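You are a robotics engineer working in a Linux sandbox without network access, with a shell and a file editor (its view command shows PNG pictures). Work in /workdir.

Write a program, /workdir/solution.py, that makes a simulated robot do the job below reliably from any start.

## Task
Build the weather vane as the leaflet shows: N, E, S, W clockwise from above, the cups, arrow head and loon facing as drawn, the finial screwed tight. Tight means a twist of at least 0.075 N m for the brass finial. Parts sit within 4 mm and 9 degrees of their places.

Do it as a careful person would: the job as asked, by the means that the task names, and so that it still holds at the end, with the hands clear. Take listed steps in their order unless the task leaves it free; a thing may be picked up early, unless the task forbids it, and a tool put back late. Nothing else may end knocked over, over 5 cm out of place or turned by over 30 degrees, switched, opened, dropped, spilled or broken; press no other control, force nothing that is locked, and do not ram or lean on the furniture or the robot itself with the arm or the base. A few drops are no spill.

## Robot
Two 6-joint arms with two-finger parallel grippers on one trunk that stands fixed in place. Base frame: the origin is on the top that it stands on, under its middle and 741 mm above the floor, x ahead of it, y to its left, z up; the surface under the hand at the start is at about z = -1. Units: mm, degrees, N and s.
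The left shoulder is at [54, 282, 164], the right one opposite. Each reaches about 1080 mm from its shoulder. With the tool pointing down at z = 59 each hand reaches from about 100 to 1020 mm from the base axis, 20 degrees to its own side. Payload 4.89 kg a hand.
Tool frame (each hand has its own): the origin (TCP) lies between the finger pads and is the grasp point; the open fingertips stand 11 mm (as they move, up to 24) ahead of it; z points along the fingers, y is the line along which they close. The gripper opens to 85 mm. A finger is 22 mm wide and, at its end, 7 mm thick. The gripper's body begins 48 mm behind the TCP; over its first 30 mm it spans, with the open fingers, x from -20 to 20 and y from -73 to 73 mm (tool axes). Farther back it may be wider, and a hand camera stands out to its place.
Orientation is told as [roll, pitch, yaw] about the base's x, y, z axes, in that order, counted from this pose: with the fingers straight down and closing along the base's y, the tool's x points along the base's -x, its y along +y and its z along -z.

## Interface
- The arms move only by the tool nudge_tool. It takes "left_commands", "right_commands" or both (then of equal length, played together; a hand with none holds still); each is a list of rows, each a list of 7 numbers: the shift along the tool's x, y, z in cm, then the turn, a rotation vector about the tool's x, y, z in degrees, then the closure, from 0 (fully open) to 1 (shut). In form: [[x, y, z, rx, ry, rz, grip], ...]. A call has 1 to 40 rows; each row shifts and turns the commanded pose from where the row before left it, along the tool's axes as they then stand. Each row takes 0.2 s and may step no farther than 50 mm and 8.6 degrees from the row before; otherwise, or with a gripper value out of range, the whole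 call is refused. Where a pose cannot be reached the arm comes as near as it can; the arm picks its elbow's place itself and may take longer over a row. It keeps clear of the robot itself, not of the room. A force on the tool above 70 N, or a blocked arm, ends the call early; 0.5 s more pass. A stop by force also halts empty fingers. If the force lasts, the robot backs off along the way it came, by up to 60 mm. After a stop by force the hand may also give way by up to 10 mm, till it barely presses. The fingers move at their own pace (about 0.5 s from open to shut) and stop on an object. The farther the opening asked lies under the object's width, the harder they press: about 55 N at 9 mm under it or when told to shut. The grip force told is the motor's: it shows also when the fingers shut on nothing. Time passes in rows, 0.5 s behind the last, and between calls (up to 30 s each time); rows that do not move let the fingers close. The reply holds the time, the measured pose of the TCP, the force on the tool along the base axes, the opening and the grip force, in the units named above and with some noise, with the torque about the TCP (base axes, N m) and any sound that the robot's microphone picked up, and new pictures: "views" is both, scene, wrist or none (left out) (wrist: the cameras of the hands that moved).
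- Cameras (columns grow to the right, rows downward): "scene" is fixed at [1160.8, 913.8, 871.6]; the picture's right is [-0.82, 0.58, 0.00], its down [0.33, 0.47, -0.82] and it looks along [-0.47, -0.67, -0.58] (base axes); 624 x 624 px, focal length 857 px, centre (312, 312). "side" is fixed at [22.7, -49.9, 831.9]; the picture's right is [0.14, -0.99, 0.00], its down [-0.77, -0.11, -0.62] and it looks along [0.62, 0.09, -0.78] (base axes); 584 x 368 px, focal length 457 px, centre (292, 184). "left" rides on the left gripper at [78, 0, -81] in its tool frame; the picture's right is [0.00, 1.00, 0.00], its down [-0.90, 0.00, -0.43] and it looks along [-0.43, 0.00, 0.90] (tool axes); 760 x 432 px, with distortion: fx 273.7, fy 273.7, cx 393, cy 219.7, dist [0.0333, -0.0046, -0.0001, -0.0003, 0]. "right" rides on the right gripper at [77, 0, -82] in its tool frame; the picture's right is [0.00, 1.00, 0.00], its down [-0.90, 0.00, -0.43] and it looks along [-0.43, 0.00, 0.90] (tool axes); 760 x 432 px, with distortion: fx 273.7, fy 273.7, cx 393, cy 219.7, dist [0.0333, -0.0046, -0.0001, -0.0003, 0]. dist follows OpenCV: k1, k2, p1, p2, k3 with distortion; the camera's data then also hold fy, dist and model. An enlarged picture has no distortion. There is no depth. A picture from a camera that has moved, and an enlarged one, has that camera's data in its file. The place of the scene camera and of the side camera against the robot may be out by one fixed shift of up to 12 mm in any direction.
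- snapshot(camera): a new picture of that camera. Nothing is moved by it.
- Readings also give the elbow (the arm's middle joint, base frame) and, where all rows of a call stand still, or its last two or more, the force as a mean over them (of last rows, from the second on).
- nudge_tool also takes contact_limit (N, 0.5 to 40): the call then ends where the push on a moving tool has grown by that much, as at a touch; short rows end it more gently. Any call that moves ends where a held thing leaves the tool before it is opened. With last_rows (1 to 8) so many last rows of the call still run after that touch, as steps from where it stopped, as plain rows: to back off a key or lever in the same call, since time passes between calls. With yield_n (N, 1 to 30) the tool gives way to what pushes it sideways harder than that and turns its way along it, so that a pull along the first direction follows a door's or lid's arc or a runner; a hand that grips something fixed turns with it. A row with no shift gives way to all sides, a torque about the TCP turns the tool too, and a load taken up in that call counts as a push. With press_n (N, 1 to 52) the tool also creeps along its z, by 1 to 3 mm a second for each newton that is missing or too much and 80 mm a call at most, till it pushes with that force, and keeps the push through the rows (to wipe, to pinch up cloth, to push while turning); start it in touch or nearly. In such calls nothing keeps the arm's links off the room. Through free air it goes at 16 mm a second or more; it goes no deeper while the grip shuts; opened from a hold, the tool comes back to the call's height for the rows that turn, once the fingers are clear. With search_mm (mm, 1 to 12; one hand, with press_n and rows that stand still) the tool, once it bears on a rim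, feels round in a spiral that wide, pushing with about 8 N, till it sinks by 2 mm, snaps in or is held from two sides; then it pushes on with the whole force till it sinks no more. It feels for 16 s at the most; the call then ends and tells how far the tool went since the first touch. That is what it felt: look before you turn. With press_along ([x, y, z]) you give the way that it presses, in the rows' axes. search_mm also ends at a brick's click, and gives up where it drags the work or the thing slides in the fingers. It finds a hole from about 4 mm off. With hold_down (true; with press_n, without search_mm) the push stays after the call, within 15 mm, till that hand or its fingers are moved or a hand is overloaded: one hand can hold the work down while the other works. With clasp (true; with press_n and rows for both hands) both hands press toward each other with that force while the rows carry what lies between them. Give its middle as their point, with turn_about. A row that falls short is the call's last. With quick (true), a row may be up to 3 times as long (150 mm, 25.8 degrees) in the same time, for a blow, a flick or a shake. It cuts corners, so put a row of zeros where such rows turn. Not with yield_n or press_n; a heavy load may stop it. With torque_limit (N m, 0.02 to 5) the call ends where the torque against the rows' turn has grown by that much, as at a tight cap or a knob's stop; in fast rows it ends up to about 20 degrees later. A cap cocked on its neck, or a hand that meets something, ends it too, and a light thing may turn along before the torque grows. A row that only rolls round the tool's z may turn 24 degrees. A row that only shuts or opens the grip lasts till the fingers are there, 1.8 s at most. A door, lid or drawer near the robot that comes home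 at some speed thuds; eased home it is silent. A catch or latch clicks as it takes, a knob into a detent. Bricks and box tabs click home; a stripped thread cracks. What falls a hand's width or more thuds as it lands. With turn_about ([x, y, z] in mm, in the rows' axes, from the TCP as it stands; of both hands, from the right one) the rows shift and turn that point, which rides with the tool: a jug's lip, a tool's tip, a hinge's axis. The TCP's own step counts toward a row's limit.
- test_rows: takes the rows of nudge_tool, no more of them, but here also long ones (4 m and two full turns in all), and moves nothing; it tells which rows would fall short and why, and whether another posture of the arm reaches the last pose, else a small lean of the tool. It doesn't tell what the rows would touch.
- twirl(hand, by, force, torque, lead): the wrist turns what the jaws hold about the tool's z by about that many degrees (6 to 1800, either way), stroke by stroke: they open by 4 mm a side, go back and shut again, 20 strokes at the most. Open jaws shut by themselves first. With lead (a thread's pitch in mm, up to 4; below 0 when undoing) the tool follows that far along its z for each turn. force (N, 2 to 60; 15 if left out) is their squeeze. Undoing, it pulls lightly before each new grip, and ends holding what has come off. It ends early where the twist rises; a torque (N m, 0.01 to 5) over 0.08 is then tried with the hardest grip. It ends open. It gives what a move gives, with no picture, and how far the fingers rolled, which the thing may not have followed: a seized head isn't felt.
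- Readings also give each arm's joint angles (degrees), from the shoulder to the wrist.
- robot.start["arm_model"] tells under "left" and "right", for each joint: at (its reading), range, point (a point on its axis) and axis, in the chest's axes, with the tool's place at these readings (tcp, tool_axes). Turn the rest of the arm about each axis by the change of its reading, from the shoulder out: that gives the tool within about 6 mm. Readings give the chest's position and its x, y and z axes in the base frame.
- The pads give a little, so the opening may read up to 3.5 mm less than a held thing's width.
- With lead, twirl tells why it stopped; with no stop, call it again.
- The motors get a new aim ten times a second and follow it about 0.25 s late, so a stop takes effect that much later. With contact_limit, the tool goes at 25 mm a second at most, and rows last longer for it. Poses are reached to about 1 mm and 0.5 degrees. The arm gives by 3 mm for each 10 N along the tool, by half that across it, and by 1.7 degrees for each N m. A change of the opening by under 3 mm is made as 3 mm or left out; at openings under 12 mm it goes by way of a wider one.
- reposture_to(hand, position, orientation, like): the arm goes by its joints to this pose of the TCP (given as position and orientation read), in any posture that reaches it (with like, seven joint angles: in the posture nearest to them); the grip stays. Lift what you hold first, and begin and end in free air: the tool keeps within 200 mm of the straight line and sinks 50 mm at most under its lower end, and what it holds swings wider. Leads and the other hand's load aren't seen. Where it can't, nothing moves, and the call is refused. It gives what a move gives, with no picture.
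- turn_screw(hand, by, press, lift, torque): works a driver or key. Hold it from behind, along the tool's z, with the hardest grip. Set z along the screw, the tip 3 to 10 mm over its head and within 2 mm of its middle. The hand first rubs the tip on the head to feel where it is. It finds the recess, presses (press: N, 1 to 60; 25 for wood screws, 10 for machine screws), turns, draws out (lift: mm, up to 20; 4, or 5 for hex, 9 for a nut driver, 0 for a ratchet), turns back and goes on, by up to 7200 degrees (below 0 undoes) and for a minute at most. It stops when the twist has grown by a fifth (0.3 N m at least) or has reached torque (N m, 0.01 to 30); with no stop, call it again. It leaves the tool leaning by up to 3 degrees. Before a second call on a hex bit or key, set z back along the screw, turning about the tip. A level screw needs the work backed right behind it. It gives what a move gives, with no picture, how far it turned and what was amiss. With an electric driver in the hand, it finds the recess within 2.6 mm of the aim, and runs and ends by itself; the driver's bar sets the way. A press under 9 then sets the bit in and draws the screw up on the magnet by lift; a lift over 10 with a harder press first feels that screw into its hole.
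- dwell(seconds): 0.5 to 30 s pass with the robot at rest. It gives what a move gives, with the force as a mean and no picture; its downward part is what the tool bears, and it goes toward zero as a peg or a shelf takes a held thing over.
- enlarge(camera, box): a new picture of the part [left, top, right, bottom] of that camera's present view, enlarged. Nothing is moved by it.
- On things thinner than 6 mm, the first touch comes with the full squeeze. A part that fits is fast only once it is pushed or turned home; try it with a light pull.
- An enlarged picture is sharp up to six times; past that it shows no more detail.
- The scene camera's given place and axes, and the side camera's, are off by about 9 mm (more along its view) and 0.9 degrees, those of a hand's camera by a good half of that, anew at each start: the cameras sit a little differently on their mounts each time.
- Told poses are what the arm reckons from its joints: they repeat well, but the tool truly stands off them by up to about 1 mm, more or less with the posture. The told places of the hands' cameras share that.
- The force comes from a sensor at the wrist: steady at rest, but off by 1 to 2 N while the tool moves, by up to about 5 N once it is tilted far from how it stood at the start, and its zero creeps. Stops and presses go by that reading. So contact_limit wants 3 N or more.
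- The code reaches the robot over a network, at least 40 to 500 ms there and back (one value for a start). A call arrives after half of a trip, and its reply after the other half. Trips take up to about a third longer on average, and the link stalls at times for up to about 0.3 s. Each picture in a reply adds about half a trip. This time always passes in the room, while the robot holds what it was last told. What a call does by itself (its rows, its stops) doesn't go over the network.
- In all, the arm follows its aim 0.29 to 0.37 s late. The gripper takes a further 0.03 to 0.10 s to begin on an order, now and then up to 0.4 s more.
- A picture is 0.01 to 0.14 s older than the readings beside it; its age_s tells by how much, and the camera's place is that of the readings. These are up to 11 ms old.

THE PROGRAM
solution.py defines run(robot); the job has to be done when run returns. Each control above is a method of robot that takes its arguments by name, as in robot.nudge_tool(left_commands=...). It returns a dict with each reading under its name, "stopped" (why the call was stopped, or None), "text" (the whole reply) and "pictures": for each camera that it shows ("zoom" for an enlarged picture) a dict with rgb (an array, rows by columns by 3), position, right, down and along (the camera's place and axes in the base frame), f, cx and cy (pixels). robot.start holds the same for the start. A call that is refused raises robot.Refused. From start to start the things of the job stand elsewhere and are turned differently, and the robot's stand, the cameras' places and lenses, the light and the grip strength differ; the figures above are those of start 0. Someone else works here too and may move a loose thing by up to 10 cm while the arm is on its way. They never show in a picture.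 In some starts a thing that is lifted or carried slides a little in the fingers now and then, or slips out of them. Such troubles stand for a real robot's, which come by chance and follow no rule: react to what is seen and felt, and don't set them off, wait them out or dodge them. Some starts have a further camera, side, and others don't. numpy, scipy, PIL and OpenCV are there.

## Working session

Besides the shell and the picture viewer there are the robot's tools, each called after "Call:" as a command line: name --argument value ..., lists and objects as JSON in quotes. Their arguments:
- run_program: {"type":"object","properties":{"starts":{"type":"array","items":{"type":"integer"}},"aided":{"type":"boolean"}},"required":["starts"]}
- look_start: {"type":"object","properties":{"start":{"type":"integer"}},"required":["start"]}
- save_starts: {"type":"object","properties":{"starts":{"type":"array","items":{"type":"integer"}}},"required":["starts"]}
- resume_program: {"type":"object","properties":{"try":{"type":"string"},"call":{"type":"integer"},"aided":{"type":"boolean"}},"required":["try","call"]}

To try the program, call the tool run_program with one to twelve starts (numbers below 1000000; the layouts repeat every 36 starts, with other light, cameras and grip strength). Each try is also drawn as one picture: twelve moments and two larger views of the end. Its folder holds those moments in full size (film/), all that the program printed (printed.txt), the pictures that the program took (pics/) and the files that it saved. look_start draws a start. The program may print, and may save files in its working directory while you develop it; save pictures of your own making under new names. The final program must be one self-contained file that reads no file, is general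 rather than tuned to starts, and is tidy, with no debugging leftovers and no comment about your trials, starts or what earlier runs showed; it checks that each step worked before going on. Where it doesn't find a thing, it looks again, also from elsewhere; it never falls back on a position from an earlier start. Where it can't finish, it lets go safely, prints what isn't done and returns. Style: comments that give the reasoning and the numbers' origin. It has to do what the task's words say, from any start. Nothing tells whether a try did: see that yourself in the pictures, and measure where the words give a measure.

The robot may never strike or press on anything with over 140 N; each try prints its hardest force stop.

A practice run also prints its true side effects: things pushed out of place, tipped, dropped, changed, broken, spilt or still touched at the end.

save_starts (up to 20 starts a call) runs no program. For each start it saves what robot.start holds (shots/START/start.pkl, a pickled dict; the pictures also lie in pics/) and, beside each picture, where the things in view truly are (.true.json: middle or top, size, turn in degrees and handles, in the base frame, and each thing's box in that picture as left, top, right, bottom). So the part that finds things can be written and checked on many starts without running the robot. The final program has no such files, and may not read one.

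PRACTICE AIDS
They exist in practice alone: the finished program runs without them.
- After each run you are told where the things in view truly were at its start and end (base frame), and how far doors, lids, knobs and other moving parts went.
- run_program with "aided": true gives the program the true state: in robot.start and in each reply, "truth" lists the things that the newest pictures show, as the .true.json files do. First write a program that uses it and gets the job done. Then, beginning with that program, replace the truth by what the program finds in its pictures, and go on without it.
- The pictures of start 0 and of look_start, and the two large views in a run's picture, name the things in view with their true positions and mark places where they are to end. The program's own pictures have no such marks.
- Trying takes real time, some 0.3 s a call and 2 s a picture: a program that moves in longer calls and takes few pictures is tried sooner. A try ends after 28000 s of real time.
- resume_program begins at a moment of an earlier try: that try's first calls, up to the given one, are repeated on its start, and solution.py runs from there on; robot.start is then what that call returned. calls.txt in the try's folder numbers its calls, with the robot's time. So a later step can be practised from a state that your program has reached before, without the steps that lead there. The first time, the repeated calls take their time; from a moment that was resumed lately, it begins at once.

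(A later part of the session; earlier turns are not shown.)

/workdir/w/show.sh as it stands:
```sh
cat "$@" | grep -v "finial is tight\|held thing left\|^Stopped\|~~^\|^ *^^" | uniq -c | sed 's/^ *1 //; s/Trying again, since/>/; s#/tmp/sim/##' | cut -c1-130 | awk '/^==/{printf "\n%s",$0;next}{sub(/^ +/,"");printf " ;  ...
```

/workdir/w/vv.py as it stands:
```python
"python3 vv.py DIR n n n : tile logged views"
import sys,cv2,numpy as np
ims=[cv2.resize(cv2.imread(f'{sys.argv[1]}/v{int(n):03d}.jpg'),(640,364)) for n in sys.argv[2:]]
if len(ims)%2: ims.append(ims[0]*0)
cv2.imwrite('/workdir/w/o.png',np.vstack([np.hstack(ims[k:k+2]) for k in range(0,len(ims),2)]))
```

```bash
cd /workdir; awk '/plan finial/{p=1} p' runs/026_start207/log.txt | grep -v "  step\|stroke\|torque grew" | cut -c1-150 | head -90
```

```text
plan finial right tilts 4.28 4.98 cam 0.07 width 22.77 pinch [-7.0, 0.0, 21.01]
  close 0.82 (-0.1 0.2 0.0 |-0.0 0.0 -2.4) #131
  shut 23.60 22.77 (-0.0 -0.2 0.1 |0.3 -0.2 -0.0) [-0.2, 0.2, -1.4]
  track foot 0.93 (-0.4 0.2 -0.0 |-0.0 -0.0 -0.0) #132
  held 0.88 (0.8 -0.5 0.8 |0.0 -0.1 0.1) 23.20 #133
  side 0.98 0.43 #134
  free 0.65 0.91 (-1.3 -0.3 3.1 |0.2 -0.7 -0.7) !! slid #135
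  down 5 (-0.3 0.2 7.6 |0.3 -0.0 -0.1) [-0.9, -0.8, 3.2] 23.20
  down 5 (-0.3 0.2 7.5 |0.3 -0.0 -0.1) [-2.4, -1.8, 10.1] 23.20
   stop: touch
  down -1.50 (-0.3 0.2 7.6 |0.3 -0.0 -0.1) [-0.2, -0.6, -0.6] 23.20
   stop: touch
  down -1.50 (-0.3 0.2 7.6 |0.3 -0.0 -0.1) [-0.4, -0.4, -1.1] 23.20
  track finial 0.87 (-0.1 0.1 -1.1 |0.2 -0.0 -0.0) #136
  track finial 0.85 (0.1 -0.2 0.1 |-0.4 0.1 -0.7) #137
  track cross 0.86 (0.3 -0.1 0.1 |0.2 -0.4 -0.2) #138
  track N 0.88 (-0.2 -0.4 -0.0 |0.5 0.4 -0.8) #139
  track cross 0.87 (0.0 -0.0 0.1 |-0.1 -0.2 -0.0) #140
  track E 0.90 (1.7 0.9 -0.6 |-0.6 0.9 1.6) #141
  track cross 0.87 (0.3 0.1 -0.7 |-0.3 1.3 0.0) #142
  track S 0.75 (0.1 -0.5 -0.1 |-0.3 0.7 -0.1) #143
  track cross 0.85 (-0.1 -0.0 -0.1 |-0.0 0.1 0.0) #144
  track W 0.84 (-0.3 0.0 -0.1 |-0.2 0.8 -0.0) #145
  track rotor 0.90 (-0.0 0.7 0.3 |0.5 -0.2 -0.6) #146
  track cup 0.00 (-0.3 -0.1 -0.0 |0.3 -0.2 -0.3) #147
  track cup 0.26 (1.5 1.0 0.0 |0.3 -0.3 1.4) #148
  track cup 0.26 (-1.6 0.6 0.0 |-1.8 -0.0 -0.0) #149
  track cup 0.15 (1.1 0.9 -0.0 |0.1 0.0 0.8) #150
!! the cup isn't at its place
== call 898 t 1725.90 cpu 185.90 wall 3125.11
  seek [[104.0, -52.0]] #151
  seek [] #152
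  seek [] #153
  seek [[-178.0, -60.0]] #154
  identify cup [0.00 0.87] (-191.7 -57.9 6.2 |74.3 0.3 101.5) #155
  identify cup [0.00 0.87] (-191.7 -57.9 6.2 |74.3 0.3 101.5) #156
plan cup right
plan cup right
plan cup right
plan cup right
plan cup right tilts 0.74 1.78 cam -0.01 width 31.73 pinch [-0.0, 0.0, 14.35]
plan cup right tilts 0.74 1.78 cam -0.01 width 31.73 pinch [-0.0, 0.0, 14.35]
  close 0.90 (-0.3 0.1 -0.2 |-0.0 0.1 0.0) #157
  shut 31.50 31.73 (0.1 -0.4 0.2 |-0.1 -0.0 0.5) [0.5, 0.3, -1.1]
   stop: stopped in row 20 (right hand): the held thing left the tool; the comm
!! the right arm was stopped: stopped in row 20 (right hand): the held thing left the tool; the commanded pose is now the measured one
== call 956 t 1938.30 cpu 276.23 wall 3435.64
!! lost at (-209.7 -33.1 38.3 |75.4 -1.5 -21.1)
  seek [[-343.0, -151.0] [-341.0, -81.0] [-214.0, -46.0] [-337.0, -15.0]] #158
  identify cup [0.00 0.88] (-201.3 -48.8 6.7 |75.6 0.0 -113.9) #159
  identify cup [0.00 0.88] (-201.3 -48.8 6.7 |75.6 0.0 -113.9) #160
plan cup right tilts 50.59 25.28 cam -0.77 width 31.73 pinch [9.0, 0.0, 21.35]
  close 0.95 (0.1 -0.0 0.1 |0.0 -0.0 -0.0) #161
  shut 31.50 31.73 (-0.2 0.4 -0.4 |0.0 -0.0 -0.2) [-2.2, -0.8, -2.8]
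  track foot 0.92 (0.1 -0.3 -0.0 |-0.0 -0.0 -0.3) #162
  track rotor 0.89 (-0.0 -0.4 0.5 |0.3 0.8 0.4) #163
  held 0.95 (0.3 0.0 0.1 |-0.0 0.1 0.2) 31.50 #164
  side 0.56 0.87 #165
  free 0.91 0.92 (0.3 0.1 0.2 |-0.7 0.2 -0.0)
  down 5.67 (0.2 0.1 5.7 |0.2 -0.0 -0.1) [1.1, -1.0, -0.9] 31.50
   stop: stopped in row 7 (right hand): the held thing left the tool; the comma
  down -1.50 (0.1 0.5 -1.0 |0.2 -0.1 -0.1) [1.4, -1.3, -0.8] 23.60
!! the cup slipped out
== call 993 t 2000.70 cpu 284.41 wall 3501.87
!! sound heard thud
!! lost at (-1.6 -56.7 146.8 |0.2 0.1 -92.0)
  track rotor 0.75 (0.3 0.3 0.1 |0.5 0.1 -14.3) #166
  track cup 0.93 (0.2 0.6 0.2 |-0.5 -1.0 0.2) #167
plan cup right tilts 0.72 0.72 cam -0.01 width 15.87 pinch [-0.0, 0.0, 11.28]
!! askew cup 15.92 -0.21
  close 0.98 (-0.0 -0.0 0.0 |-0.0 0.0 -0.2) #168
  shut 15.60 15.87 (-0.4 -0.1 -0.1 |0.0 0.1 -0.2) [0.5, 0.6, -1.1]
  track rotor 0.92 (-0.4 -0.5 -0.1 |1.2 -0.2 -0.0) #169
  track cup 0.97 (0.2 0.2 -0.1 |-1.2 0.7 0.2) #170
  track rotor 0.91 (0.0 -0.0 -0.0 |0.1 -0.6 0.0) #171
  track cup 0.66 (0.4 -0.5 -0.1 |1.0 0.8 4.6) #172
plan cup right tilts 37.04 37.04 cam 0.60 width 31.73 pinch [0.0, 0.0, 10.35]
!! askew cup 0.02 6.93
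  close 0.88 (0.8 -0.4 -0.0 |-0.0 -0.2 5.2) #173
   stop: touch
  shut 43.70 31.73 (18.4 -0.0 -24.3 |-0.1 -0.0 0.1) [-0.9, -1.6, -2.4]
!! the fingers missed the cup
== call 1026 t 2063.70 cpu 288.28 wall 3576.91
  identify cup [0.94] (49.3 27.2 147.7 |0.1 0.3 28.4) #174
  identify cup [0.94] (49.3 27.2 147.7 |0.1 0.3 28.4) #175
  track rotor 0.68 (0.2 0.3 0.1 |-1.5 0.9 0.1) #176
  track cup 0.94 (-0.7 0.4 0.4 |-1.3 0.6 -0.0) #177
  track rotor 0.67 (0.0 -0.0 0.0 |-0.2 0.0 -0.0) #178
  track cup 0.39 (-1.0 -0.6 -0.0 |-0.5 -0.3 6.1) #179
  track cup 0.22 (0.7 -0.7 -0.1 |0.8 -0.8 3.5) #180
```

```bash
cd /workdir; awk '/plan cup/{p=1} /plan finial/{exit} p' runs/026_start207/log.txt | grep -v "side\|free\|held" | cut -c1-130 | tail -52; ls runs/026_start207/film
```

```text
  track cup 0.81 (0.3 -2.2 -0.0 |-1.4 -1.5 -6.9) #100
== call 524 t 993.70 cpu 154.65 wall 1675.64
plan small ball left tilts 0.00 0.01 cam -0.00 width 29.87 pinch [-0.0, 0.0, 14.51]
  close 0.92 (-0.2 0.3 -0.0 |-0.0 -0.0 -2.1) #101
  shut 28.90 29.87 (0.5 -0.5 -0.6 |-0.3 0.1 0.1) [-0.7, -0.3, 2.4]
  track foot 0.86 (-0.5 -0.6 -0.0 |0.0 -0.0 -0.0) #102
  down 56.54 (-0.2 0.3 56.6 |0.2 -0.0 0.1) [-0.8, -0.6, 0.4] 28.90
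  down 5 (0.5 0.1 5.1 |0.2 -0.0 0.1) [-0.2, -0.8, 1.1] 28.90
  down -1.50 (0.2 -0.3 -0.0 |0.2 -0.1 0.1) [-1.5, 0.4, 5.5] 28.90
  track small ball 0.92 (0.1 -0.5 0.1 |0.2 -0.0 0.4) #105
== call 550 t 1040.70 cpu 157.16 wall 1739.62
plan ring left tilts 0.46 0.02 cam -0.01 width 20.53 pinch [-0.0, 0.0, 21.12]
  close 0.93 (0.1 0.3 0.0 |-0.0 -0.0 0.8) #106
  shut 20.10 20.53 (-0.6 -0.2 -0.6 |0.4 -0.1 -0.3) [0.1, -0.5, 0.9]
  track foot 0.91 (-0.2 0.0 -0.0 |-0.0 0.0 -0.0) #107
  down 32.27 (0.2 0.4 32.8 |0.1 -0.1 -0.1) [0.4, -0.8, 1.1] 20.10
  down 5 (-0.0 0.0 4.4 |0.1 -0.1 -0.1) [0.1, -0.5, 1.2] 20.10
  down -1.50 (0.1 -0.1 -0.0 |-0.0 0.0 -0.1) [-0.4, -0.6, 4.5] 20.10
  track ring 0.86 (-0.1 -0.1 0.1 |-0.8 0.7 0.3) #110
== call 578 t 1086.70 cpu 160.95 wall 1797.45
plan bar left tilts 0.00 0.02 cam 0.00 width 22.40 pinch [-0.0, 0.0, 17.53]
  close 0.95 (0.1 0.4 -0.0 |-0.0 0.0 0.1) #111
  shut 22.40 22.40 (0.0 -0.5 -0.2 |-0.1 -0.2 -0.0) [0.5, -1.0, 0.9]
  track foot 0.91 (0.2 0.1 -0.0 |0.0 -0.0 0.0) #112
  down 24.80 (-0.1 -0.2 25.1 |0.2 0.1 -0.2) [-0.1, -0.1, 1.2] 22.40
  down 5 (0.1 -0.1 4.9 |0.3 -0.0 -0.2) [0.0, -0.5, 1.3] 22.40
  down -1.50 (-0.0 -0.3 0.4 |0.2 0.1 -0.2) [-1.5, -0.3, 5.5] 22.40
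  track bar 0.94 (-0.2 -0.4 0.5 |-0.8 -0.0 -0.2) #115
== call 605 t 1138.60 cpu 163.47 wall 1858.50
plan loon left tilts 0.00 0.77 cam 0.00 width 4.67 pinch [0.0, 0.0, 15.28]
  close 0.96 (-0.7 -0.8 0.0 |0.0 0.0 0.1) #116
  shut 4.90 4.67 (-0.2 -0.0 -0.2 |-0.1 -0.0 0.3) [0.3, -0.4, 1.6]
  track foot 0.86 (0.4 0.0 0.0 |0.0 -0.0 -0.1) #117
  track bar 0.91 (-0.2 0.0 -0.1 |0.4 -0.5 0.3) #118
  down 5.67 (0.4 -0.2 5.7 |0.1 -0.0 0.3) [0.7, -0.5, 1.1] 4.90
  down -1.50 (0.3 0.3 -1.5 |0.2 -0.0 0.3) [0.7, -1.4, 1.3] 4.90
  track bar 0.89 (0.5 0.5 0.4 |0.7 -2.8 -0.0) #121
  track loon 0.88 (-0.3 0.7 0.0 |0.3 0.6 0.3) #122
== call 631 t 1179.30 cpu 165.78 wall 1932.44
plan arrow left tilts 0.00 3.37 cam 0.00 width 5.60 pinch [0.0, 0.0, 11.3]
  close 0.91 (-0.7 -0.7 -0.0 |0.0 0.0 -0.1) #123
  shut 5.70 5.60 (-0.1 -0.1 -0.2 |0.0 -0.1 0.4) [0.6, -0.8, 1.4]
  track foot 0.92 (-0.1 -0.5 -0.0 |0.0 -0.0 0.1) #124
  track bar 0.85 (0.2 -0.0 -0.1 |1.3 0.1 0.1) #125
  down 5.67 (-0.4 0.3 4.2 |0.2 -0.1 0.0) [-0.1, -1.1, 1.4] 5.70
  down -1.50 (-0.4 0.2 -0.8 |0.2 -0.1 0.0) [0.3, -0.8, 1.2] 5.70
  track bar 0.82 (0.1 -0.3 -0.1 |-2.4 2.0 -0.1) #128
  track arrow 0.97 (-1.2 0.3 0.0 |1.6 1.8 -0.6) #129
== call 658 t 1218.80 cpu 168.01 wall 2002.05
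room right -23.54 85.08
card 2.70 [-1.9, -2.4, -5.1]
leaflet 0.98 (307.0 63.2 -1.6 |-0.0 -0.0 90.1) #130
00_0s.png
01_63s.png
02_134s.png
03_285s.png
04_456s.png
05_705s.png
06_1017s.png
07_1255s.png
08_1543s.png
09_2023s.png
10_2508s.png
11_3075s.png
```

```bash
cd /workdir/w; python3 vv.py ../runs/026_start207 124 128 130 132 134 138
```

```text
(no output)
```

View /workdir/w/o.png

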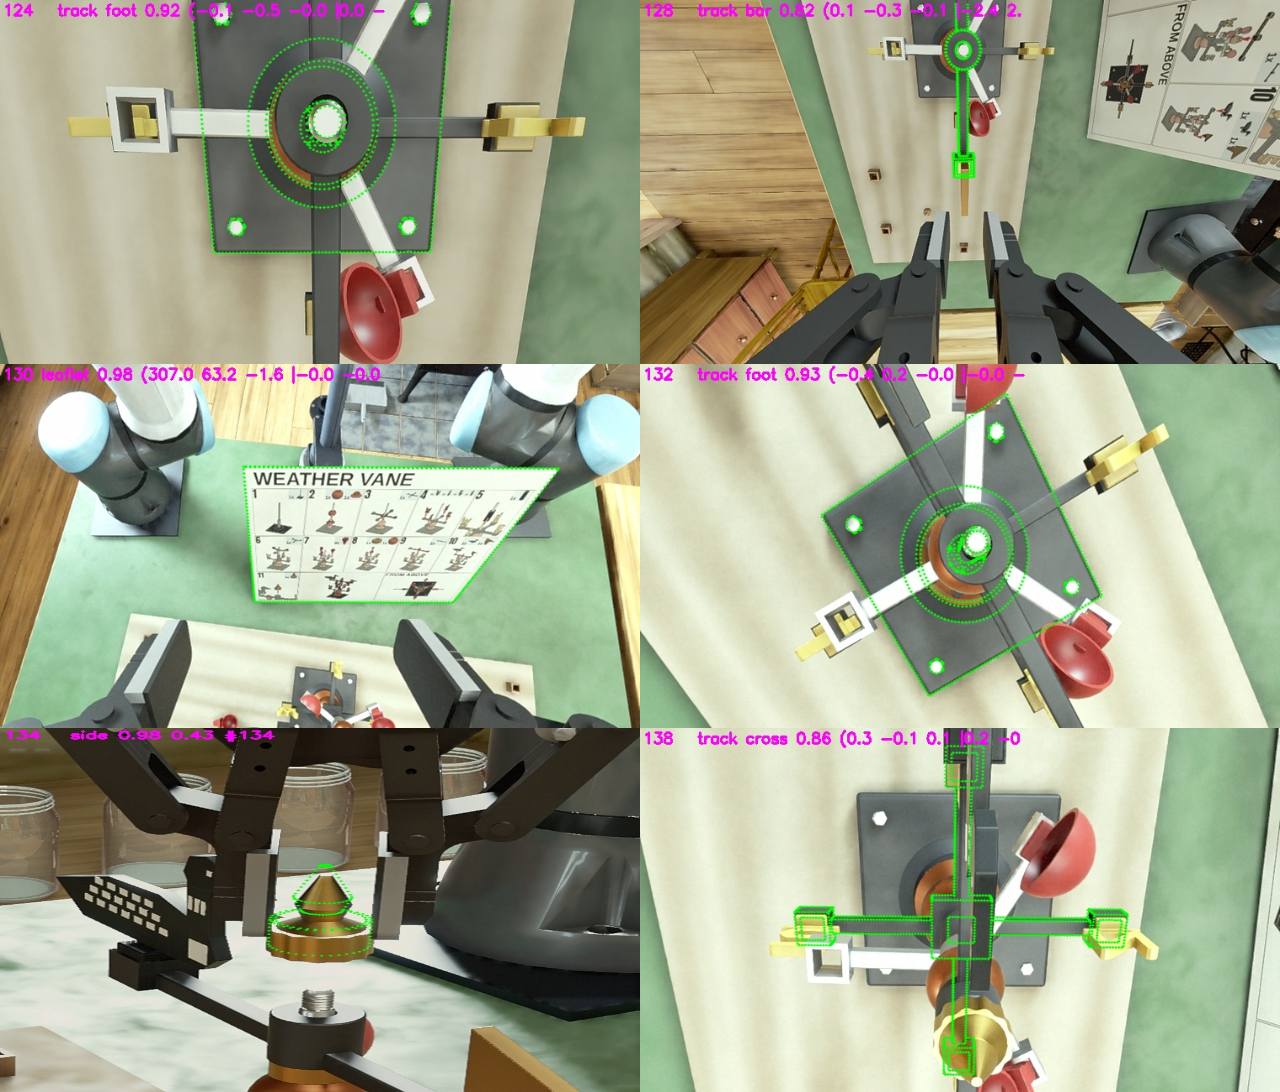

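```bash
cd /workdir/w; awk '/plan cup/{p=1} /plan small/{exit} p' ../runs/026_start207/log.txt | cut -c1-130; python3 vv.py ../runs/026_start207 85 88 92 95 99 102 107 112
```

```text
plan cup left tilts 0.00 0.24 cam 0.00 width 15.87 pinch [0.0, 0.0, 11.28]
  close 0.91 (-0.6 -0.0 -0.0 |-0.0 -0.0 0.4) #74
  shut 15.20 15.87 (0.1 0.2 0.1 |-0.0 0.1 -0.1) [0.0, -0.6, 0.9]
  track foot 0.91 (0.2 0.1 -0.1 |-0.0 -0.0 0.0) #75
  track rotor 0.94 (0.1 -0.1 -0.1 |0.1 0.2 -0.0) #76
  held 0.89 (0.5 -0.1 0.4 |0.3 -0.2 -0.2) 15.20 #77
  side 0.49 0.91 #78
  free 0.90 0.90 (0.6 -0.3 -0.1 |0.7 -0.2 -0.1)
  down 5.67 (-0.4 0.6 5.8 |0.1 0.1 0.0) [-1.0, 0.0, 1.5] 15.20
  down -1.50 (-0.2 0.7 -0.8 |0.1 0.1 0.0) [0.6, -0.3, 1.1] 15.20
  track rotor 0.96 (-0.0 -0.1 0.0 |0.1 0.2 0.3) #79
  track cup 0.94 (0.4 0.3 0.0 |-0.3 -0.2 -0.2) #80
== call 438 t 862.60 cpu 146.78 wall 1480.15
plan cup left tilts 0.00 0.21 cam -0.00 width 15.87 pinch [-0.0, 0.0, 11.28]
  close 0.91 (-0.5 -0.6 -0.0 |-0.0 -0.0 -0.2) #81
  shut 15.20 15.87 (-0.2 -0.3 -0.6 |0.2 0.0 0.0) [-0.2, -0.4, 1.4]
  track foot 0.92 (0.4 0.2 -0.0 |-0.0 -0.0 -0.0) #82
  track rotor 0.97 (0.0 -0.1 -0.2 |0.1 0.3 0.0) #83
  held 0.87 (-0.0 -0.5 0.0 |0.3 -0.2 0.1) 15.20 #84
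  side 0.54 0.94 #85
  free 0.90 0.90 (0.3 -0.4 -0.4 |1.4 -0.8 0.7)
  down 5.67 (0.0 0.2 6.6 |0.1 -0.1 0.2) [0.3, -0.4, 1.0] 15.20
  down -1.50 (-0.3 0.0 -1.4 |0.1 0.0 0.2) [0.1, -0.8, 0.9] 15.20
  track rotor 0.95 (0.5 -0.5 -0.0 |-0.2 -0.1 0.0) #86
  track cup 0.89 (-0.5 -0.5 0.0 |-1.5 1.7 -6.0) #87
plan cup left tilts 1.91 1.91 cam 0.03 width 15.87 pinch [0.0, 0.0, 11.28]
!! askew cup -0.43 6.02
  close 0.80 (-0.3 -0.1 -0.0 |0.1 0.1 -5.9) #88
!! sound heard thud
  shut 16.00 15.87 (-0.7 -2.1 0.1 |0.2 -0.1 -0.4) [5.1, 3.7, -0.5]
  track rotor 0.95 (0.0 0.1 0.3 |0.3 0.0 -2.1) #89
  track cup 0.84 (0.7 -1.6 -0.0 |-0.3 -0.9 -5.4) #90
== call 485 t 929.00 cpu 149.46 wall 1567.66
plan cup left tilts 0.00 0.51 cam -0.00 width 15.87 pinch [-0.0, 0.0, 11.28]
  close 0.93 (-0.5 -0.4 -0.0 |-0.0 -0.0 -0.2) #91
  shut 15.20 15.87 (-0.1 0.1 -0.2 |-0.2 0.1 -0.1) [0.0, -0.2, 1.0]
  track foot 0.92 (-0.2 0.7 -0.0 |0.0 -0.0 -0.1) #92
  track rotor 0.94 (-0.1 0.3 -0.3 |-0.6 -0.3 0.3) #93
  held 0.90 (0.5 -0.3 0.4 |0.3 -0.2 -0.0) 15.20 #94
  side 0.53 0.93 #95
  free 0.91 0.90 (0.8 -0.2 -0.1 |0.4 -0.9 -0.7)
  down 5.67 (-0.1 0.2 5.6 |0.2 0.2 -0.2) [-0.2, -0.2, 0.9] 15.20
  down -1.50 (-0.1 0.4 -1.6 |0.3 0.2 -0.2) [-0.1, -0.8, 1.5] 15.20
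  track rotor 0.96 (0.5 -0.1 -0.2 |-0.3 -0.1 -0.1) #96
  track cup 0.86 (-0.5 -0.9 -0.1 |-1.8 0.9 -6.8) #97
plan cup left tilts 1.55 1.55 cam 0.01 width 15.87 pinch [0.0, 0.0, 11.28]
!! askew cup 1.90 6.77
  close 0.76 (-0.3 0.0 0.0 |0.0 0.1 -5.5) #98
  shut 16.30 15.87 (-0.2 -1.4 -0.3 |0.4 0.2 -0.4) [-3.5, 1.4, 2.9]
  track rotor 0.89 (-0.4 -0.3 -0.0 |-0.2 -0.4 -1.5) #99
  track cup 0.81 (0.3 -2.2 -0.0 |-1.4 -1.5 -6.9) #100
== call 524 t 993.70 cpu 154.65 wall 1675.64
```

View /workdir/w/o.png

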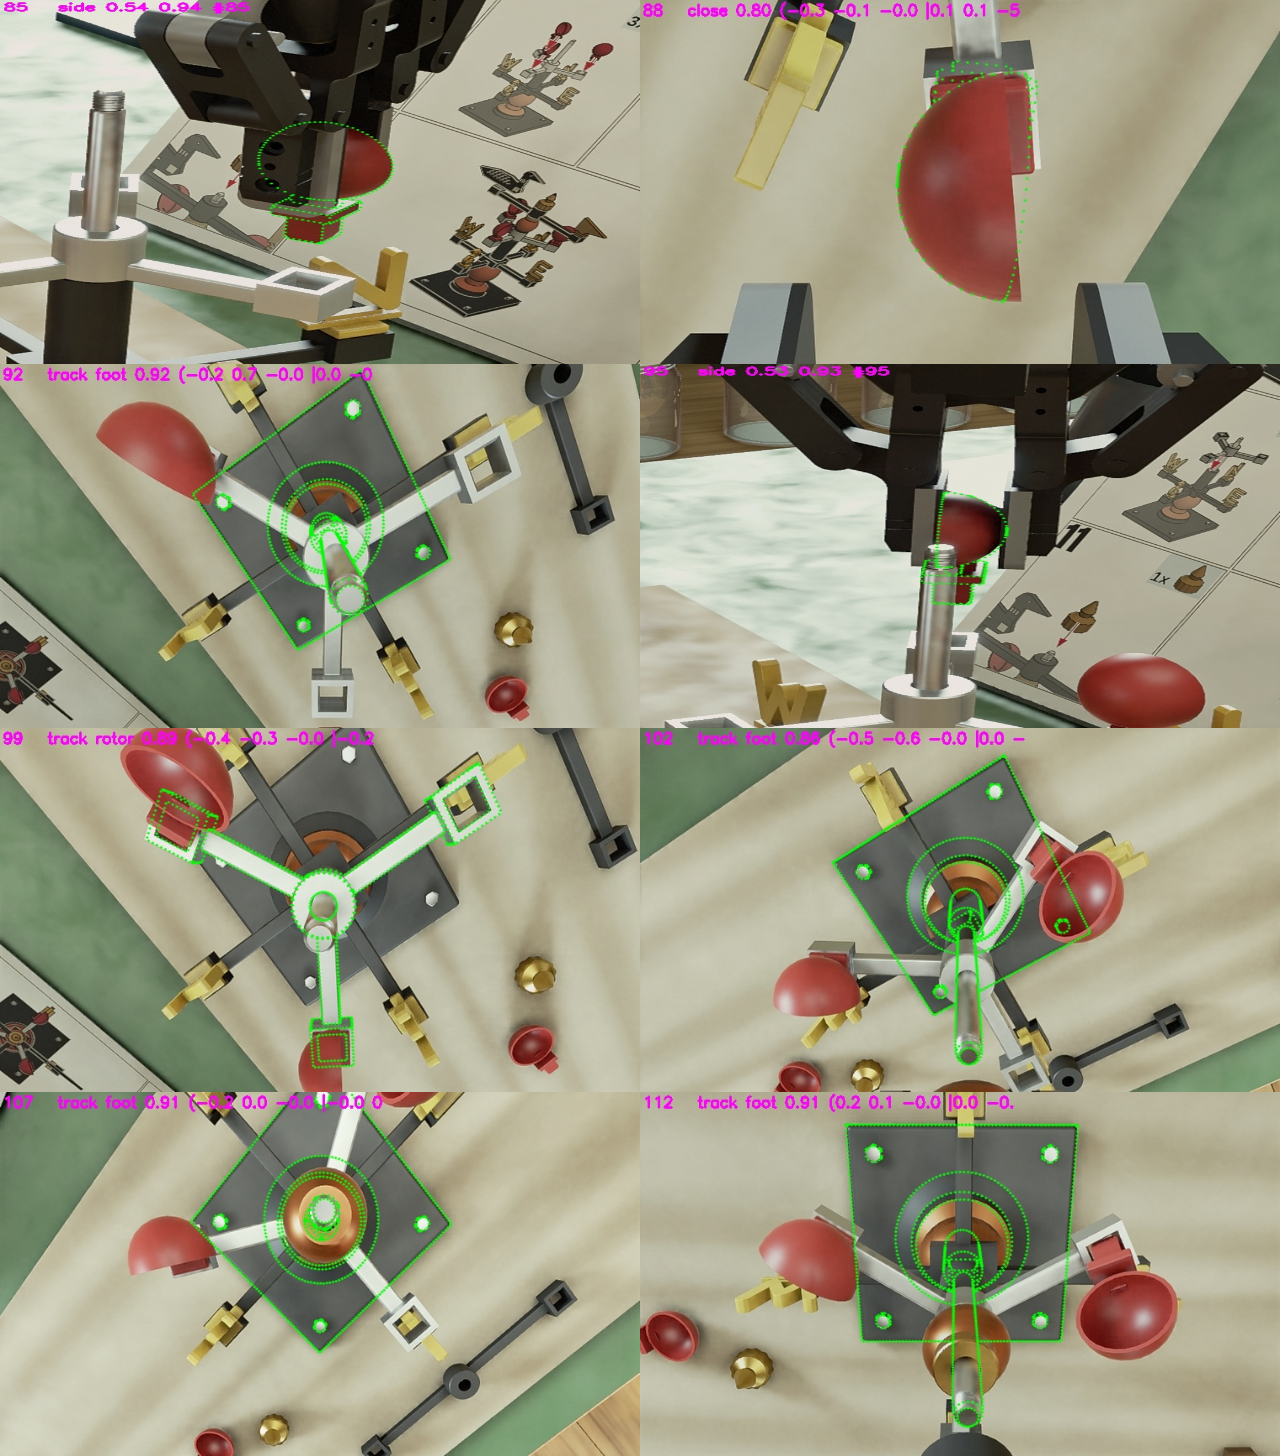

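```bash
cd /workdir; tail -16 runs/026_start208/log.txt | cut -c1-140; echo; grep -h "askew" runs/02[56]*/log.txt | tr '\n' ';'; echo; for r in 200 201 204; do echo "--- $r"; grep -B4 -A16 'held thing left the tool; the commanded' runs/026_start$r/log.txt | cut -c1-130 | grep -v "stop: \|== call"; done
```

```text
== call 849 t 1280.90 cpu 142.83 wall 2421.60
  identify loon [0.89] (-88.4 0.4 210.9 |-0.5 -0.2 -0.8) #149
  identify loon [0.89] (-88.4 0.4 210.9 |-0.5 -0.2 -0.8) #150
  track bar 0.88 (-0.2 -0.2 -0.1 |4.8 -0.9 0.1) #151
  track loon 0.54 (0.2 0.8 -0.1 |1.5 1.2 2.7) #152
  track loon 0.60 (0.4 1.5 -0.1 |1.3 0.6 -0.8) #153
  track loon 0.54 (1.0 1.2 -0.1 |-0.2 -0.3 -1.3) #154
  track loon 0.45 (-0.4 0.3 -0.0 |-0.6 -0.3 -0.4) #155
!! the loon isn't at its place
== call 867 t 1308.00 cpu 146.09 wall 2444.52
  identify loon [0.89] (-88.3 0.3 210.4 |-0.5 -0.2 -0.9) #156
  identify loon [0.89] (-88.3 0.3 210.4 |-0.5 -0.2 -0.9) #157
  track bar 0.85 (-0.1 0.2 -0.0 |0.4 0.0 0.0) #158
  track loon 0.89 (0.0 0.4 0.1 |0.2 -0.8 0.3) #159
  track bar 0.88 (-0.1 0.0 0.0 |0.2 0.0 0.0) #160
  track arrow 0.88 (-0.7 -0.2 -0.0 |0.1 -0.8 1.2) #161

!! askew loon -2.52 -2.87;!! askew loon -5.21 0.36;!! askew E 5.01 -0.55;!! askew loon 4.34 1.54;!! askew cup -0.43 6.02;!! askew cup 1.90 6.77;!! askew cup 15.92 -0.21;!! askew cup 0.02 6.93;
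--- 200
  close 0.90 (-0.3 -0.3 -0.0 |0.0 -0.0 -0.0) #110
  shut 4.90 4.82 (-0.5 -0.1 -0.7 |-0.0 -0.3 0.1) [0.5, -0.1, -0.3]
!! sound heard thud
!! the left arm was stopped: stopped in row 13 (left hand): the held thing left the tool; the commanded pose is now the measured o
!! lost at (22.4 -107.8 225.5 |-0.3 0.2 -0.0)
  seek [[113.0, -160.0]] #111
  identify loon [0.00 0.85] (96.0 -143.8 7.7 |97.2 -2.6 36.7) #112
  identify loon [0.00 0.85] (96.0 -143.8 7.7 |97.2 -2.6 36.7) #113
plan loon left
plan loon left tilts 52.27 45.29 cam -0.79 width 15.41 pinch [8.0, 0.0, 21.8]
  close 0.85 (0.7 0.0 -0.6 |-0.0 -0.4 0.0) #114
  shut 15.70 15.41 (0.7 -0.0 0.3 |-0.1 0.2 -0.1) [1.9, -0.8, -1.6]
  track foot 0.83 (-0.3 0.3 -0.0 |0.0 0.0 0.0) #115
  track bar 0.93 (-0.5 0.2 -0.4 |1.3 -0.5 -0.0) #116
  held 0.90 (0.0 -2.0 -0.5 |-0.2 -0.2 1.0) 15.70 #117
  side 1.00 0.57 #118
  free 0.73 0.86 (1.2 0.9 -2.9 |-1.1 0.2 0.7) !! slid #119
  down 5 (0.1 -0.0 5.5 |0.1 0.0 0.0) [0.0, 0.5, -0.2] 15.70
  down -1.50 (0.3 0.2 -0.6 |0.0 -0.0 0.2) [-0.1, 3.6, 2.7] 15.70
--- 201
  close 0.89 (0.1 0.3 -0.0 |-0.0 -0.0 0.1) #52
  shut 5.50 5.72 (0.0 0.4 0.1 |-0.1 -0.4 -0.2) [-0.5, -0.4, -0.6]
!! sound heard thud
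!! the right arm was stopped: stopped in row 30 (right hand): the held thing left the tool; the commanded pose is now the measured
!! lost at (-116.5 86.4 157.7 |0.0 -0.4 173.5)
  seek [[-140.0, 76.0]] #53
  identify W [0.86] (-139.9 85.6 11.4 |0.2 0.1 -13.3) #54
  identify W [0.86] (-139.9 85.6 11.4 |0.2 0.1 -13.3) #55
plan W right tilts 0.20 0.21 cam 0.00 width 5.72 pinch [0.0, 0.0, 11.3]
  close 0.92 (-0.1 0.1 0.0 |0.0 -0.0 0.1) #56
  shut 5.50 5.72 (-0.4 0.1 0.8 |-0.2 -0.1 -0.3) [-0.9, -0.5, 0.1]
  track foot 0.95 (-0.2 -0.2 -0.0 |0.0 -0.0 -0.1) #57
  track cross 0.91 (-0.4 1.3 -0.7 |0.3 -0.5 -0.0) #58
  held 0.86 (-0.0 -0.2 -0.0 |-0.2 0.1 0.5) 5.50 #59
  side 0.30 0.88 #60
  free 0.87 0.86 (0.0 0.2 -0.2 |0.2 -0.1 -1.2)
  down 5.91 (-0.2 -0.2 5.8 |0.0 0.1 -0.2) [-0.5, -0.5, -0.2] 5.50
  down -1.50 (-0.4 -0.1 -1.0 |0.0 0.1 -0.2) [-1.3, -1.7, 0.9] 5.50
  track cross 0.88 (0.4 -0.1 0.0 |-0.7 0.3 -0.7) #61
--- 204
  close 0.93 (-0.4 1.7 0.0 |-0.0 -0.0 -0.8) #95
  shut 16.00 16.44 (0.3 -0.7 -0.0 |-0.1 -0.2 -0.3) [0.0, -0.1, 1.9]
!! sound heard thud
!! the left arm was stopped: stopped in row 27 (left hand): the held thing left the tool; the commanded pose is now the measured o
!! lost at (158.7 49.8 248.0 |-0.3 0.1 -112.2)
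  seek [[144.0, 55.0]] #96
  identify cup [0.00 0.90] (159.1 55.3 7.9 |74.5 -0.6 -100.9) #97
  identify cup [0.00 0.90] (159.1 55.3 7.9 |74.5 -0.6 -100.9) #98
plan cup left tilts 14.56 60.24 cam -0.25 width 32.87 pinch [4.0, 0.0, 16.73]
  close 0.90 (-0.4 -0.2 0.9 |0.0 -0.2 -0.0) #99
  shut 32.80 32.87 (0.6 0.4 0.6 |0.2 -0.3 0.4) [0.3, -0.8, 2.0]
  track foot 0.83 (0.5 -0.9 0.0 |-0.0 -0.0 -0.0) #100
  track rotor 0.91 (-0.2 0.2 0.7 |-0.3 -0.8 -0.0) #101
  held 0.91 (0.2 1.1 -0.3 |-0.1 -0.9 0.1) 32.80 #102
  side 0.49 0.92 #103
  free 0.92 0.91 (-0.6 1.1 0.5 |-0.3 -1.4 -0.3)
  down 6.08 (0.5 -0.2 5.4 |0.1 -0.0 -0.1) [-0.4, -0.3, 2.4] 32.80
  down -1.50 (0.2 -0.0 -1.3 |0.1 -0.0 -0.1) [-0.3, -0.2, 3.5] 32.80
  track rotor 0.80 (0.1 0.3 -0.0 |0.7 0.4 -0.2) #104
```

```bash
cd /tmp/sim; grep -v "HIT\|  side\|  track foot" 15_912/log.txt | cut -c1-150 | head -24; echo; grep -v "HIT\|  side\|  track foot" 9_3/log.txt | awk '/plan sleeve/{p=1} p' | cut -c1-150 | head -36
```

```text
== call 0 t 0 cpu 159.73 wall 944.28
room left -7.91 107.31
card 1.70 [0.25, 0.63, 0.25]
leaflet 0.99 (307.2 -21.9 -1.8 |-0.0 -0.0 91.8) #1
plan small ball left tilts 0.00 0.00 cam 0.00 width 31.86 pinch [0.0, 0.0, 14.33]
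  close 0.89 (0.0 0.0 0.0 |0.0 -0.0 -0.1) #2
  shut 31.45 31.86 (-0.0 0.0 0.0 |-0.0 0.0 0.0) [-0.42, -0.03, 0.39]
## SIM slip small ball h 41.70 (187.4 -83.8 22.5 |136.6 44.5 112.0)
   stop: the held thing left the tool
!! the left arm was stopped: the held thing left the tool
== call 26 t 36.30 cpu 162.63 wall 958.70
!! lost at (193.6 -67.6 41.7 |0.0 -0.0 28.4)
  seek [[197.0, -94.0]] #3
  identify small ball [0.78] (198.3 -85.0 3.1 |-0.0 7.3 -98.7) #4
  identify small ball [0.78] (198.3 -85.0 3.1 |-0.0 7.3 -98.7) #5
plan small ball left tilts 5.16 5.00 cam -0.00 width 31.86 pinch [-0.0, 0.0, 14.33]
  close 0.70 (0.0 0.0 0.0 |-0.0 0.0 -0.1) #6
  shut 31.47 31.86 (0.0 0.0 -0.0 |-0.0 0.0 -0.0) [-0.0, 0.06, 0.01]
  held 0.73 (0.1 0.0 -0.1 |0.0 -0.0 0.0) 31.47 #8
  free 0.73 0.74 (0.2 0.0 -0.2 |0.1 5.3 0.2)
  down 60.71 (-0.0 0.0 60.7 |-0.0 0.0 0.0) [-0.06, -0.48, 0.24] 31.47
  down 5 (-0.0 0.0 5.0 |-0.0 0.0 0.0) [0.25, -0.27, 0.14] 31.47
  down -1.50 (0.0 -0.0 -1.5 |-0.0 0.0 0.0) [-0.03, 0.3, -0.07] 31.47
## SIM DROP small ball 160.63

plan sleeve right tilts 30.00 29.99 cam 0.50 width 21.47 pinch [0.0, 0.0, 11.08]
  close 0.95 (-0.1 0.1 0.0 |-0.0 -0.0 0.5) #84
  shut 21.10 21.47 (0.0 0.0 -0.0 |0.0 0.0 -0.0) [-0.02, 0.17, 0.26]
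## SIM slide sleeve (2.9 -0.0 -0.2 |0.0 8.2 0.0)
  held 0.79 (1.4 0.2 1.1 |-0.0 -0.3 -0.0) 21.10 #86
  free 0.79 0.83 (4.7 0.0 -0.5 |-0.3 9.0 -0.5)
  down 129.67 (-0.0 -0.0 129.7 |0.0 0.0 -0.0) [-0.06, -0.3, -0.08] 21.10
  down 5 (-0.0 -0.0 5.0 |0.0 0.0 -0.0) [0.3, -0.11, -0.08] 21.10
  down -1.50 (0.0 0.0 -1.5 |0.0 0.0 -0.0) [-0.15, -0.37, -0.07] 21.10
## SIM DROP sleeve 91.83
  track sleeve 0.19 (0.9 0.2 -0.0 |-0.2 0.8 -0.0) #88
  track sleeve 0.15 (3.6 -3.5 0.0 |0.5 -1.0 0.4) #89
  track sleeve 0.22 (3.6 -3.6 0.0 |-0.4 -0.5 0.7) #90
  track sleeve 0.31 (-3.6 -3.7 0.0 |-3.8 0.0 -0.6) #91
!! the sleeve isn't at its place
== call 368 t 554.90 cpu 1062.57 wall 4088.86
  seek [] #92
  seek [] #93
  seek [] #94
  seek [] #95
  seek [] #96
  seek [] #97
  seek [] #98
  seek [] #99
  seek [] #100
  seek [] #101
  seek [] #102
  seek [] #103
  seek [] #104
  seek [] #105
  seek [] #106
  seek [] #107
  seek [] #108
  seek [] #109
!! the sleeve is not to be seen
== call 487 t 795.70 cpu 1111.94 wall 4242.32
```

```bash
cd /tmp/sim; grep -v "  side\|  track foot" 11_3/log.txt | awk '/plan cup/{p++} p>1' | cut -c1-150 | grep -v "HIT" | head -36; cd /workdir/w; sh show.sh /tmp/o/e.txt | sed 's/([^)]*)//g' | cut -c1-260
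```

```text
plan cup left tilts 0.00 0.29 cam -0.00 width 16.66 pinch [-0.0, 0.0, 11.26]
  close 0.93 (0.1 0.1 0.0 |-0.0 -0.0 -0.6) #85
  shut 16.29 16.66 (0.0 0.0 -0.0 |-0.0 0.0 0.0) [-0.18, -0.2, -0.51]
## SIM slide cup (-8.2 -0.0 -3.3 |0.0 1.2 0.0)
  track rotor 0.86 (0.0 -0.0 0.2 |0.2 -0.6 -0.1) #87
  held 0.44 (-0.3 -0.3 -0.2 |0.1 -0.1 -1.2) 16.29 #88
  free 0.52 0.84 (-7.2 -0.1 -3.5 |-0.5 19.8 -0.6) !! slid #90
  down 5.25 (-0.0 -0.0 5.2 |-0.0 0.0 0.0) [0.34, -0.05, -0.01] 16.29
  down -1.50 (0.0 0.0 -1.5 |-0.0 0.0 0.0) [0.21, -0.42, -0.15] 16.29
## SIM DROP cup 142.20
  track rotor 0.84 (-0.0 0.0 -0.0 |0.2 -0.0 -0.1) #91
  track cup 0.16 (-1.1 -0.8 -0.0 |-0.4 -0.1 0.3) #92
  track cup 0.24 (-2.0 1.0 0.0 |2.4 0.5 -1.6) #93
  track cup 0.23 (-1.1 0.9 -0.0 |0.8 -0.3 0.5) #94
  track cup 0.29 (0.3 1.6 0.0 |0.2 0.9 -2.4) #95
!! the cup isn't at its place
== call 418 t 612.10 cpu 8334.55 wall 17913.38
  seek [[171.0, -47.0] [56.0, 18.0]] #96
  seek [[176.0, -39.0]] #97
  track small ball 0.00 (-0.1 -0.0 -0.0 |-0.0 -0.0 0.0) #98
  track small ball 0.00 (-0.0 0.1 0.0 |-0.0 -0.0 -0.0) #99
  track small ball 0.05 (-5.0 -3.3 -0.0 |0.0 -0.0 0.4) #100
  track small ball 0.06 (-4.3 -2.8 0.0 |0.0 -0.0 -0.8) #101
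!! gone small ball
  seek [[170.0, -44.0] [53.0, 28.0]] #102
  seek [[50.0, 14.0]] #103
  seek [] #104
  seek [] #105
  seek [] #106
  seek [] #107
  seek [] #108
  seek [] #109
  seek [[174.0, -36.0]] #110
  seek [[59.0, 43.0]] #111
  identify cup [0.00 0.57] (54.2 33.6 18.0 |6.0 4.6 -132.2) #112
  identify cup [0.00 0.57] (54.2 33.6 18.0 |6.0 4.6 -132.2) #113

== 4_3 OK calls 830 t 1258 cpu 1017 ; moved sleeve  ; slide W  ; slide rotor  ; moved cup  ; slide cup  ; slide arrow  ; slide finial  ; > the sleeve is no longer where it was. ; > the cup is no longer where it was.
== 5_3 OK calls 819 t 1246 cpu 640 ; slide large ball  ; moved E  ; moved ring  ; slide loon  ; > the E is no longer where it was. ; > the ring is no longer where it was.
== 6_3 OK calls 827 t 1261 cpu 649 ; moved N  ; slide N  ; moved W  ; slide E  ; slide S  ; slide W  ; moved rotor  ; slide rotor  ; slide cup  ; slide cup 
== 7_3 OK calls 847 t 1276 cpu 559 ; moved N  ; slide large ball  ; moved S  ; slide rotor  ; moved cup  ; slide cup  ; slide small ball  ; slide ring  ; BAD turn at seat ring 12.40 ; s
== 8_3 OK calls 787 t 1217 cpu 693 ; slide N  ; moved S  ; slide W  ; slide sleeve  ; slide cup  ; slide bar  ; BAD turn at seat bar 86.40 ; > the S is no longer where it was.
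== 9_3 FAIL ['sleeve', 'rotor', 'cup', 'cup', 'cup', 'small ball', 'ring', 'bar', 'loon', 'arrow', 'finial'] calls 2136 t 3624 cpu ; moved S  ; moved large ball  ; moved N  ; slide S  ; slide W  ; slide sleeve  ; HIT right load foot 0.60
== 10_3 OK calls 828 t 1227 cpu 271 ; slide cross  ; slide E  ; moved cup  ; moved loon  ; slide cup  ; slide ring  ; moved bar  ; slide finial  ; > the cup is no longer where it was. 
== 11_3 FAIL ['cup', 'cup', 'small ball', 'ring', 'bar', 'loon', 'arrow', 'finial'] calls 1882 t 2913 cpu 8280 ; moved sleeve  ; HIT right hand sleeve 1.84 ; HIT right hand sleeve 2.75 ; HIT right hand sleeve 5.96 ; slide N  ; slide sleeve  ; moved small ball 
== 12_3 OK calls 827 t 1259 cpu 250 ; slide large ball  ; slide cross  ; moved E  ; moved rotor  ; moved arrow  ; > the E is no longer where it was. ; > the rotor is no longer where it was. ; > the arrow is no longer where it was.
== 13_3 OK calls 832 t 1256 cpu 252 ; moved cross  ; slide N  ; slide E  ; slide S  ; moved rotor  ; moved small ball  ; HIT left hand small ball 2.75 ; slide rotor  ; moved cup  ; sl
== 14_3 OK calls 878 t 1317 cpu 433 ; moved skirt  ; slide N  ; HIT right load cross 2.19 ; DROP N 81.89 ; slide sleeve  ; slide rotor  ; moved cup  ; slide cup  ; slide finial  ; > the skirt is no longer where it
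```

```bash
cd /workdir; for f in runs/02[1-6]*/log.txt; do awk -v r=$(echo $f | cut -d/ -f2) '/^plan /{p=$2" "$3} /held thing left the tool; the commanded/{print r, "SLIP", p} /!! slid/{print r,"slid",p,$2,$3,$4,$5,$6,$7,$8,$9} /no longer where/{print r,"moved",p}' $f; done | cut -c1-110
```

```text
021_start57 SLIP skirt right
021_start57 SLIP skirt right
021_start68 slid E right slid       
021_start68 SLIP W right
021_start68 SLIP W right
021_start68 moved W right
023_start57 SLIP skirt right
023_start57 SLIP N right
024_start38 SLIP cup left
024_start38 moved cup left
024_start38 slid cup left 0.59 0.87 (1.3 0.1 3.1 |0.8 -0.3 -0.1)
024_start38 slid bar left 0.51 0.92 (-0.6 0.4 0.7 |0.0 -0.4 4.0)
024_start38 slid finial right 0.73 0.88 (-1.5 -0.5 1.9 |0.1 -0.1 -0.2)
024_start57 SLIP E right
024_start57 SLIP E right
026_start200 slid W right 0.65 0.90 (-0.4 0.2 3.8 |0.0 0.5 -0.5)
026_start200 SLIP loon left
026_start200 slid loon left 0.73 0.86 (1.2 0.9 -2.9 |-1.1 0.2 0.7)
026_start201 SLIP W right
026_start201 slid cup left 0.81 0.92 (0.2 0.3 3.2 |0.6 -0.8 -0.2)
026_start201 slid arrow left 0.70 0.81 (0.4 -0.2 12.1 |-1.7 -3.7 -0.1)
026_start202 slid S right 0.82 0.89 (1.4 0.3 -2.5 |0.1 -1.8 1.0)
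026_start202 moved small ball
026_start202 slid small ball 0.86 0.93 (1.2 -0.6 -1.4 |-0.7 0.4 -2.1)
026_start204 slid skirt right 0.48 0.95 (-4.9 -0.3 0.6 |0.1 2.7 0.8)
026_start204 SLIP cup left
026_start207 slid N right 0.77 0.83 (-0.0 0.1 2.3 |-0.1 0.5 1.1)
026_start207 slid sleeve right 0.85 0.91 (-1.4 0.8 -1.0 |-0.3 2.2 -0.4)
026_start207 slid finial right 0.65 0.91 (-1.3 -0.3 3.1 |0.2 -0.7 -0.7)
026_start207 SLIP cup right
026_start208 slid bar left 0.55 0.89 (-0.4 -0.1 0.4 |0.2 -0.1 -3.7)
026_start208 slid loon left 0.61 0.86 (-1.4 0.9 5.2 |-0.1 2.2 -0.3)
026_start211 moved large ball
```

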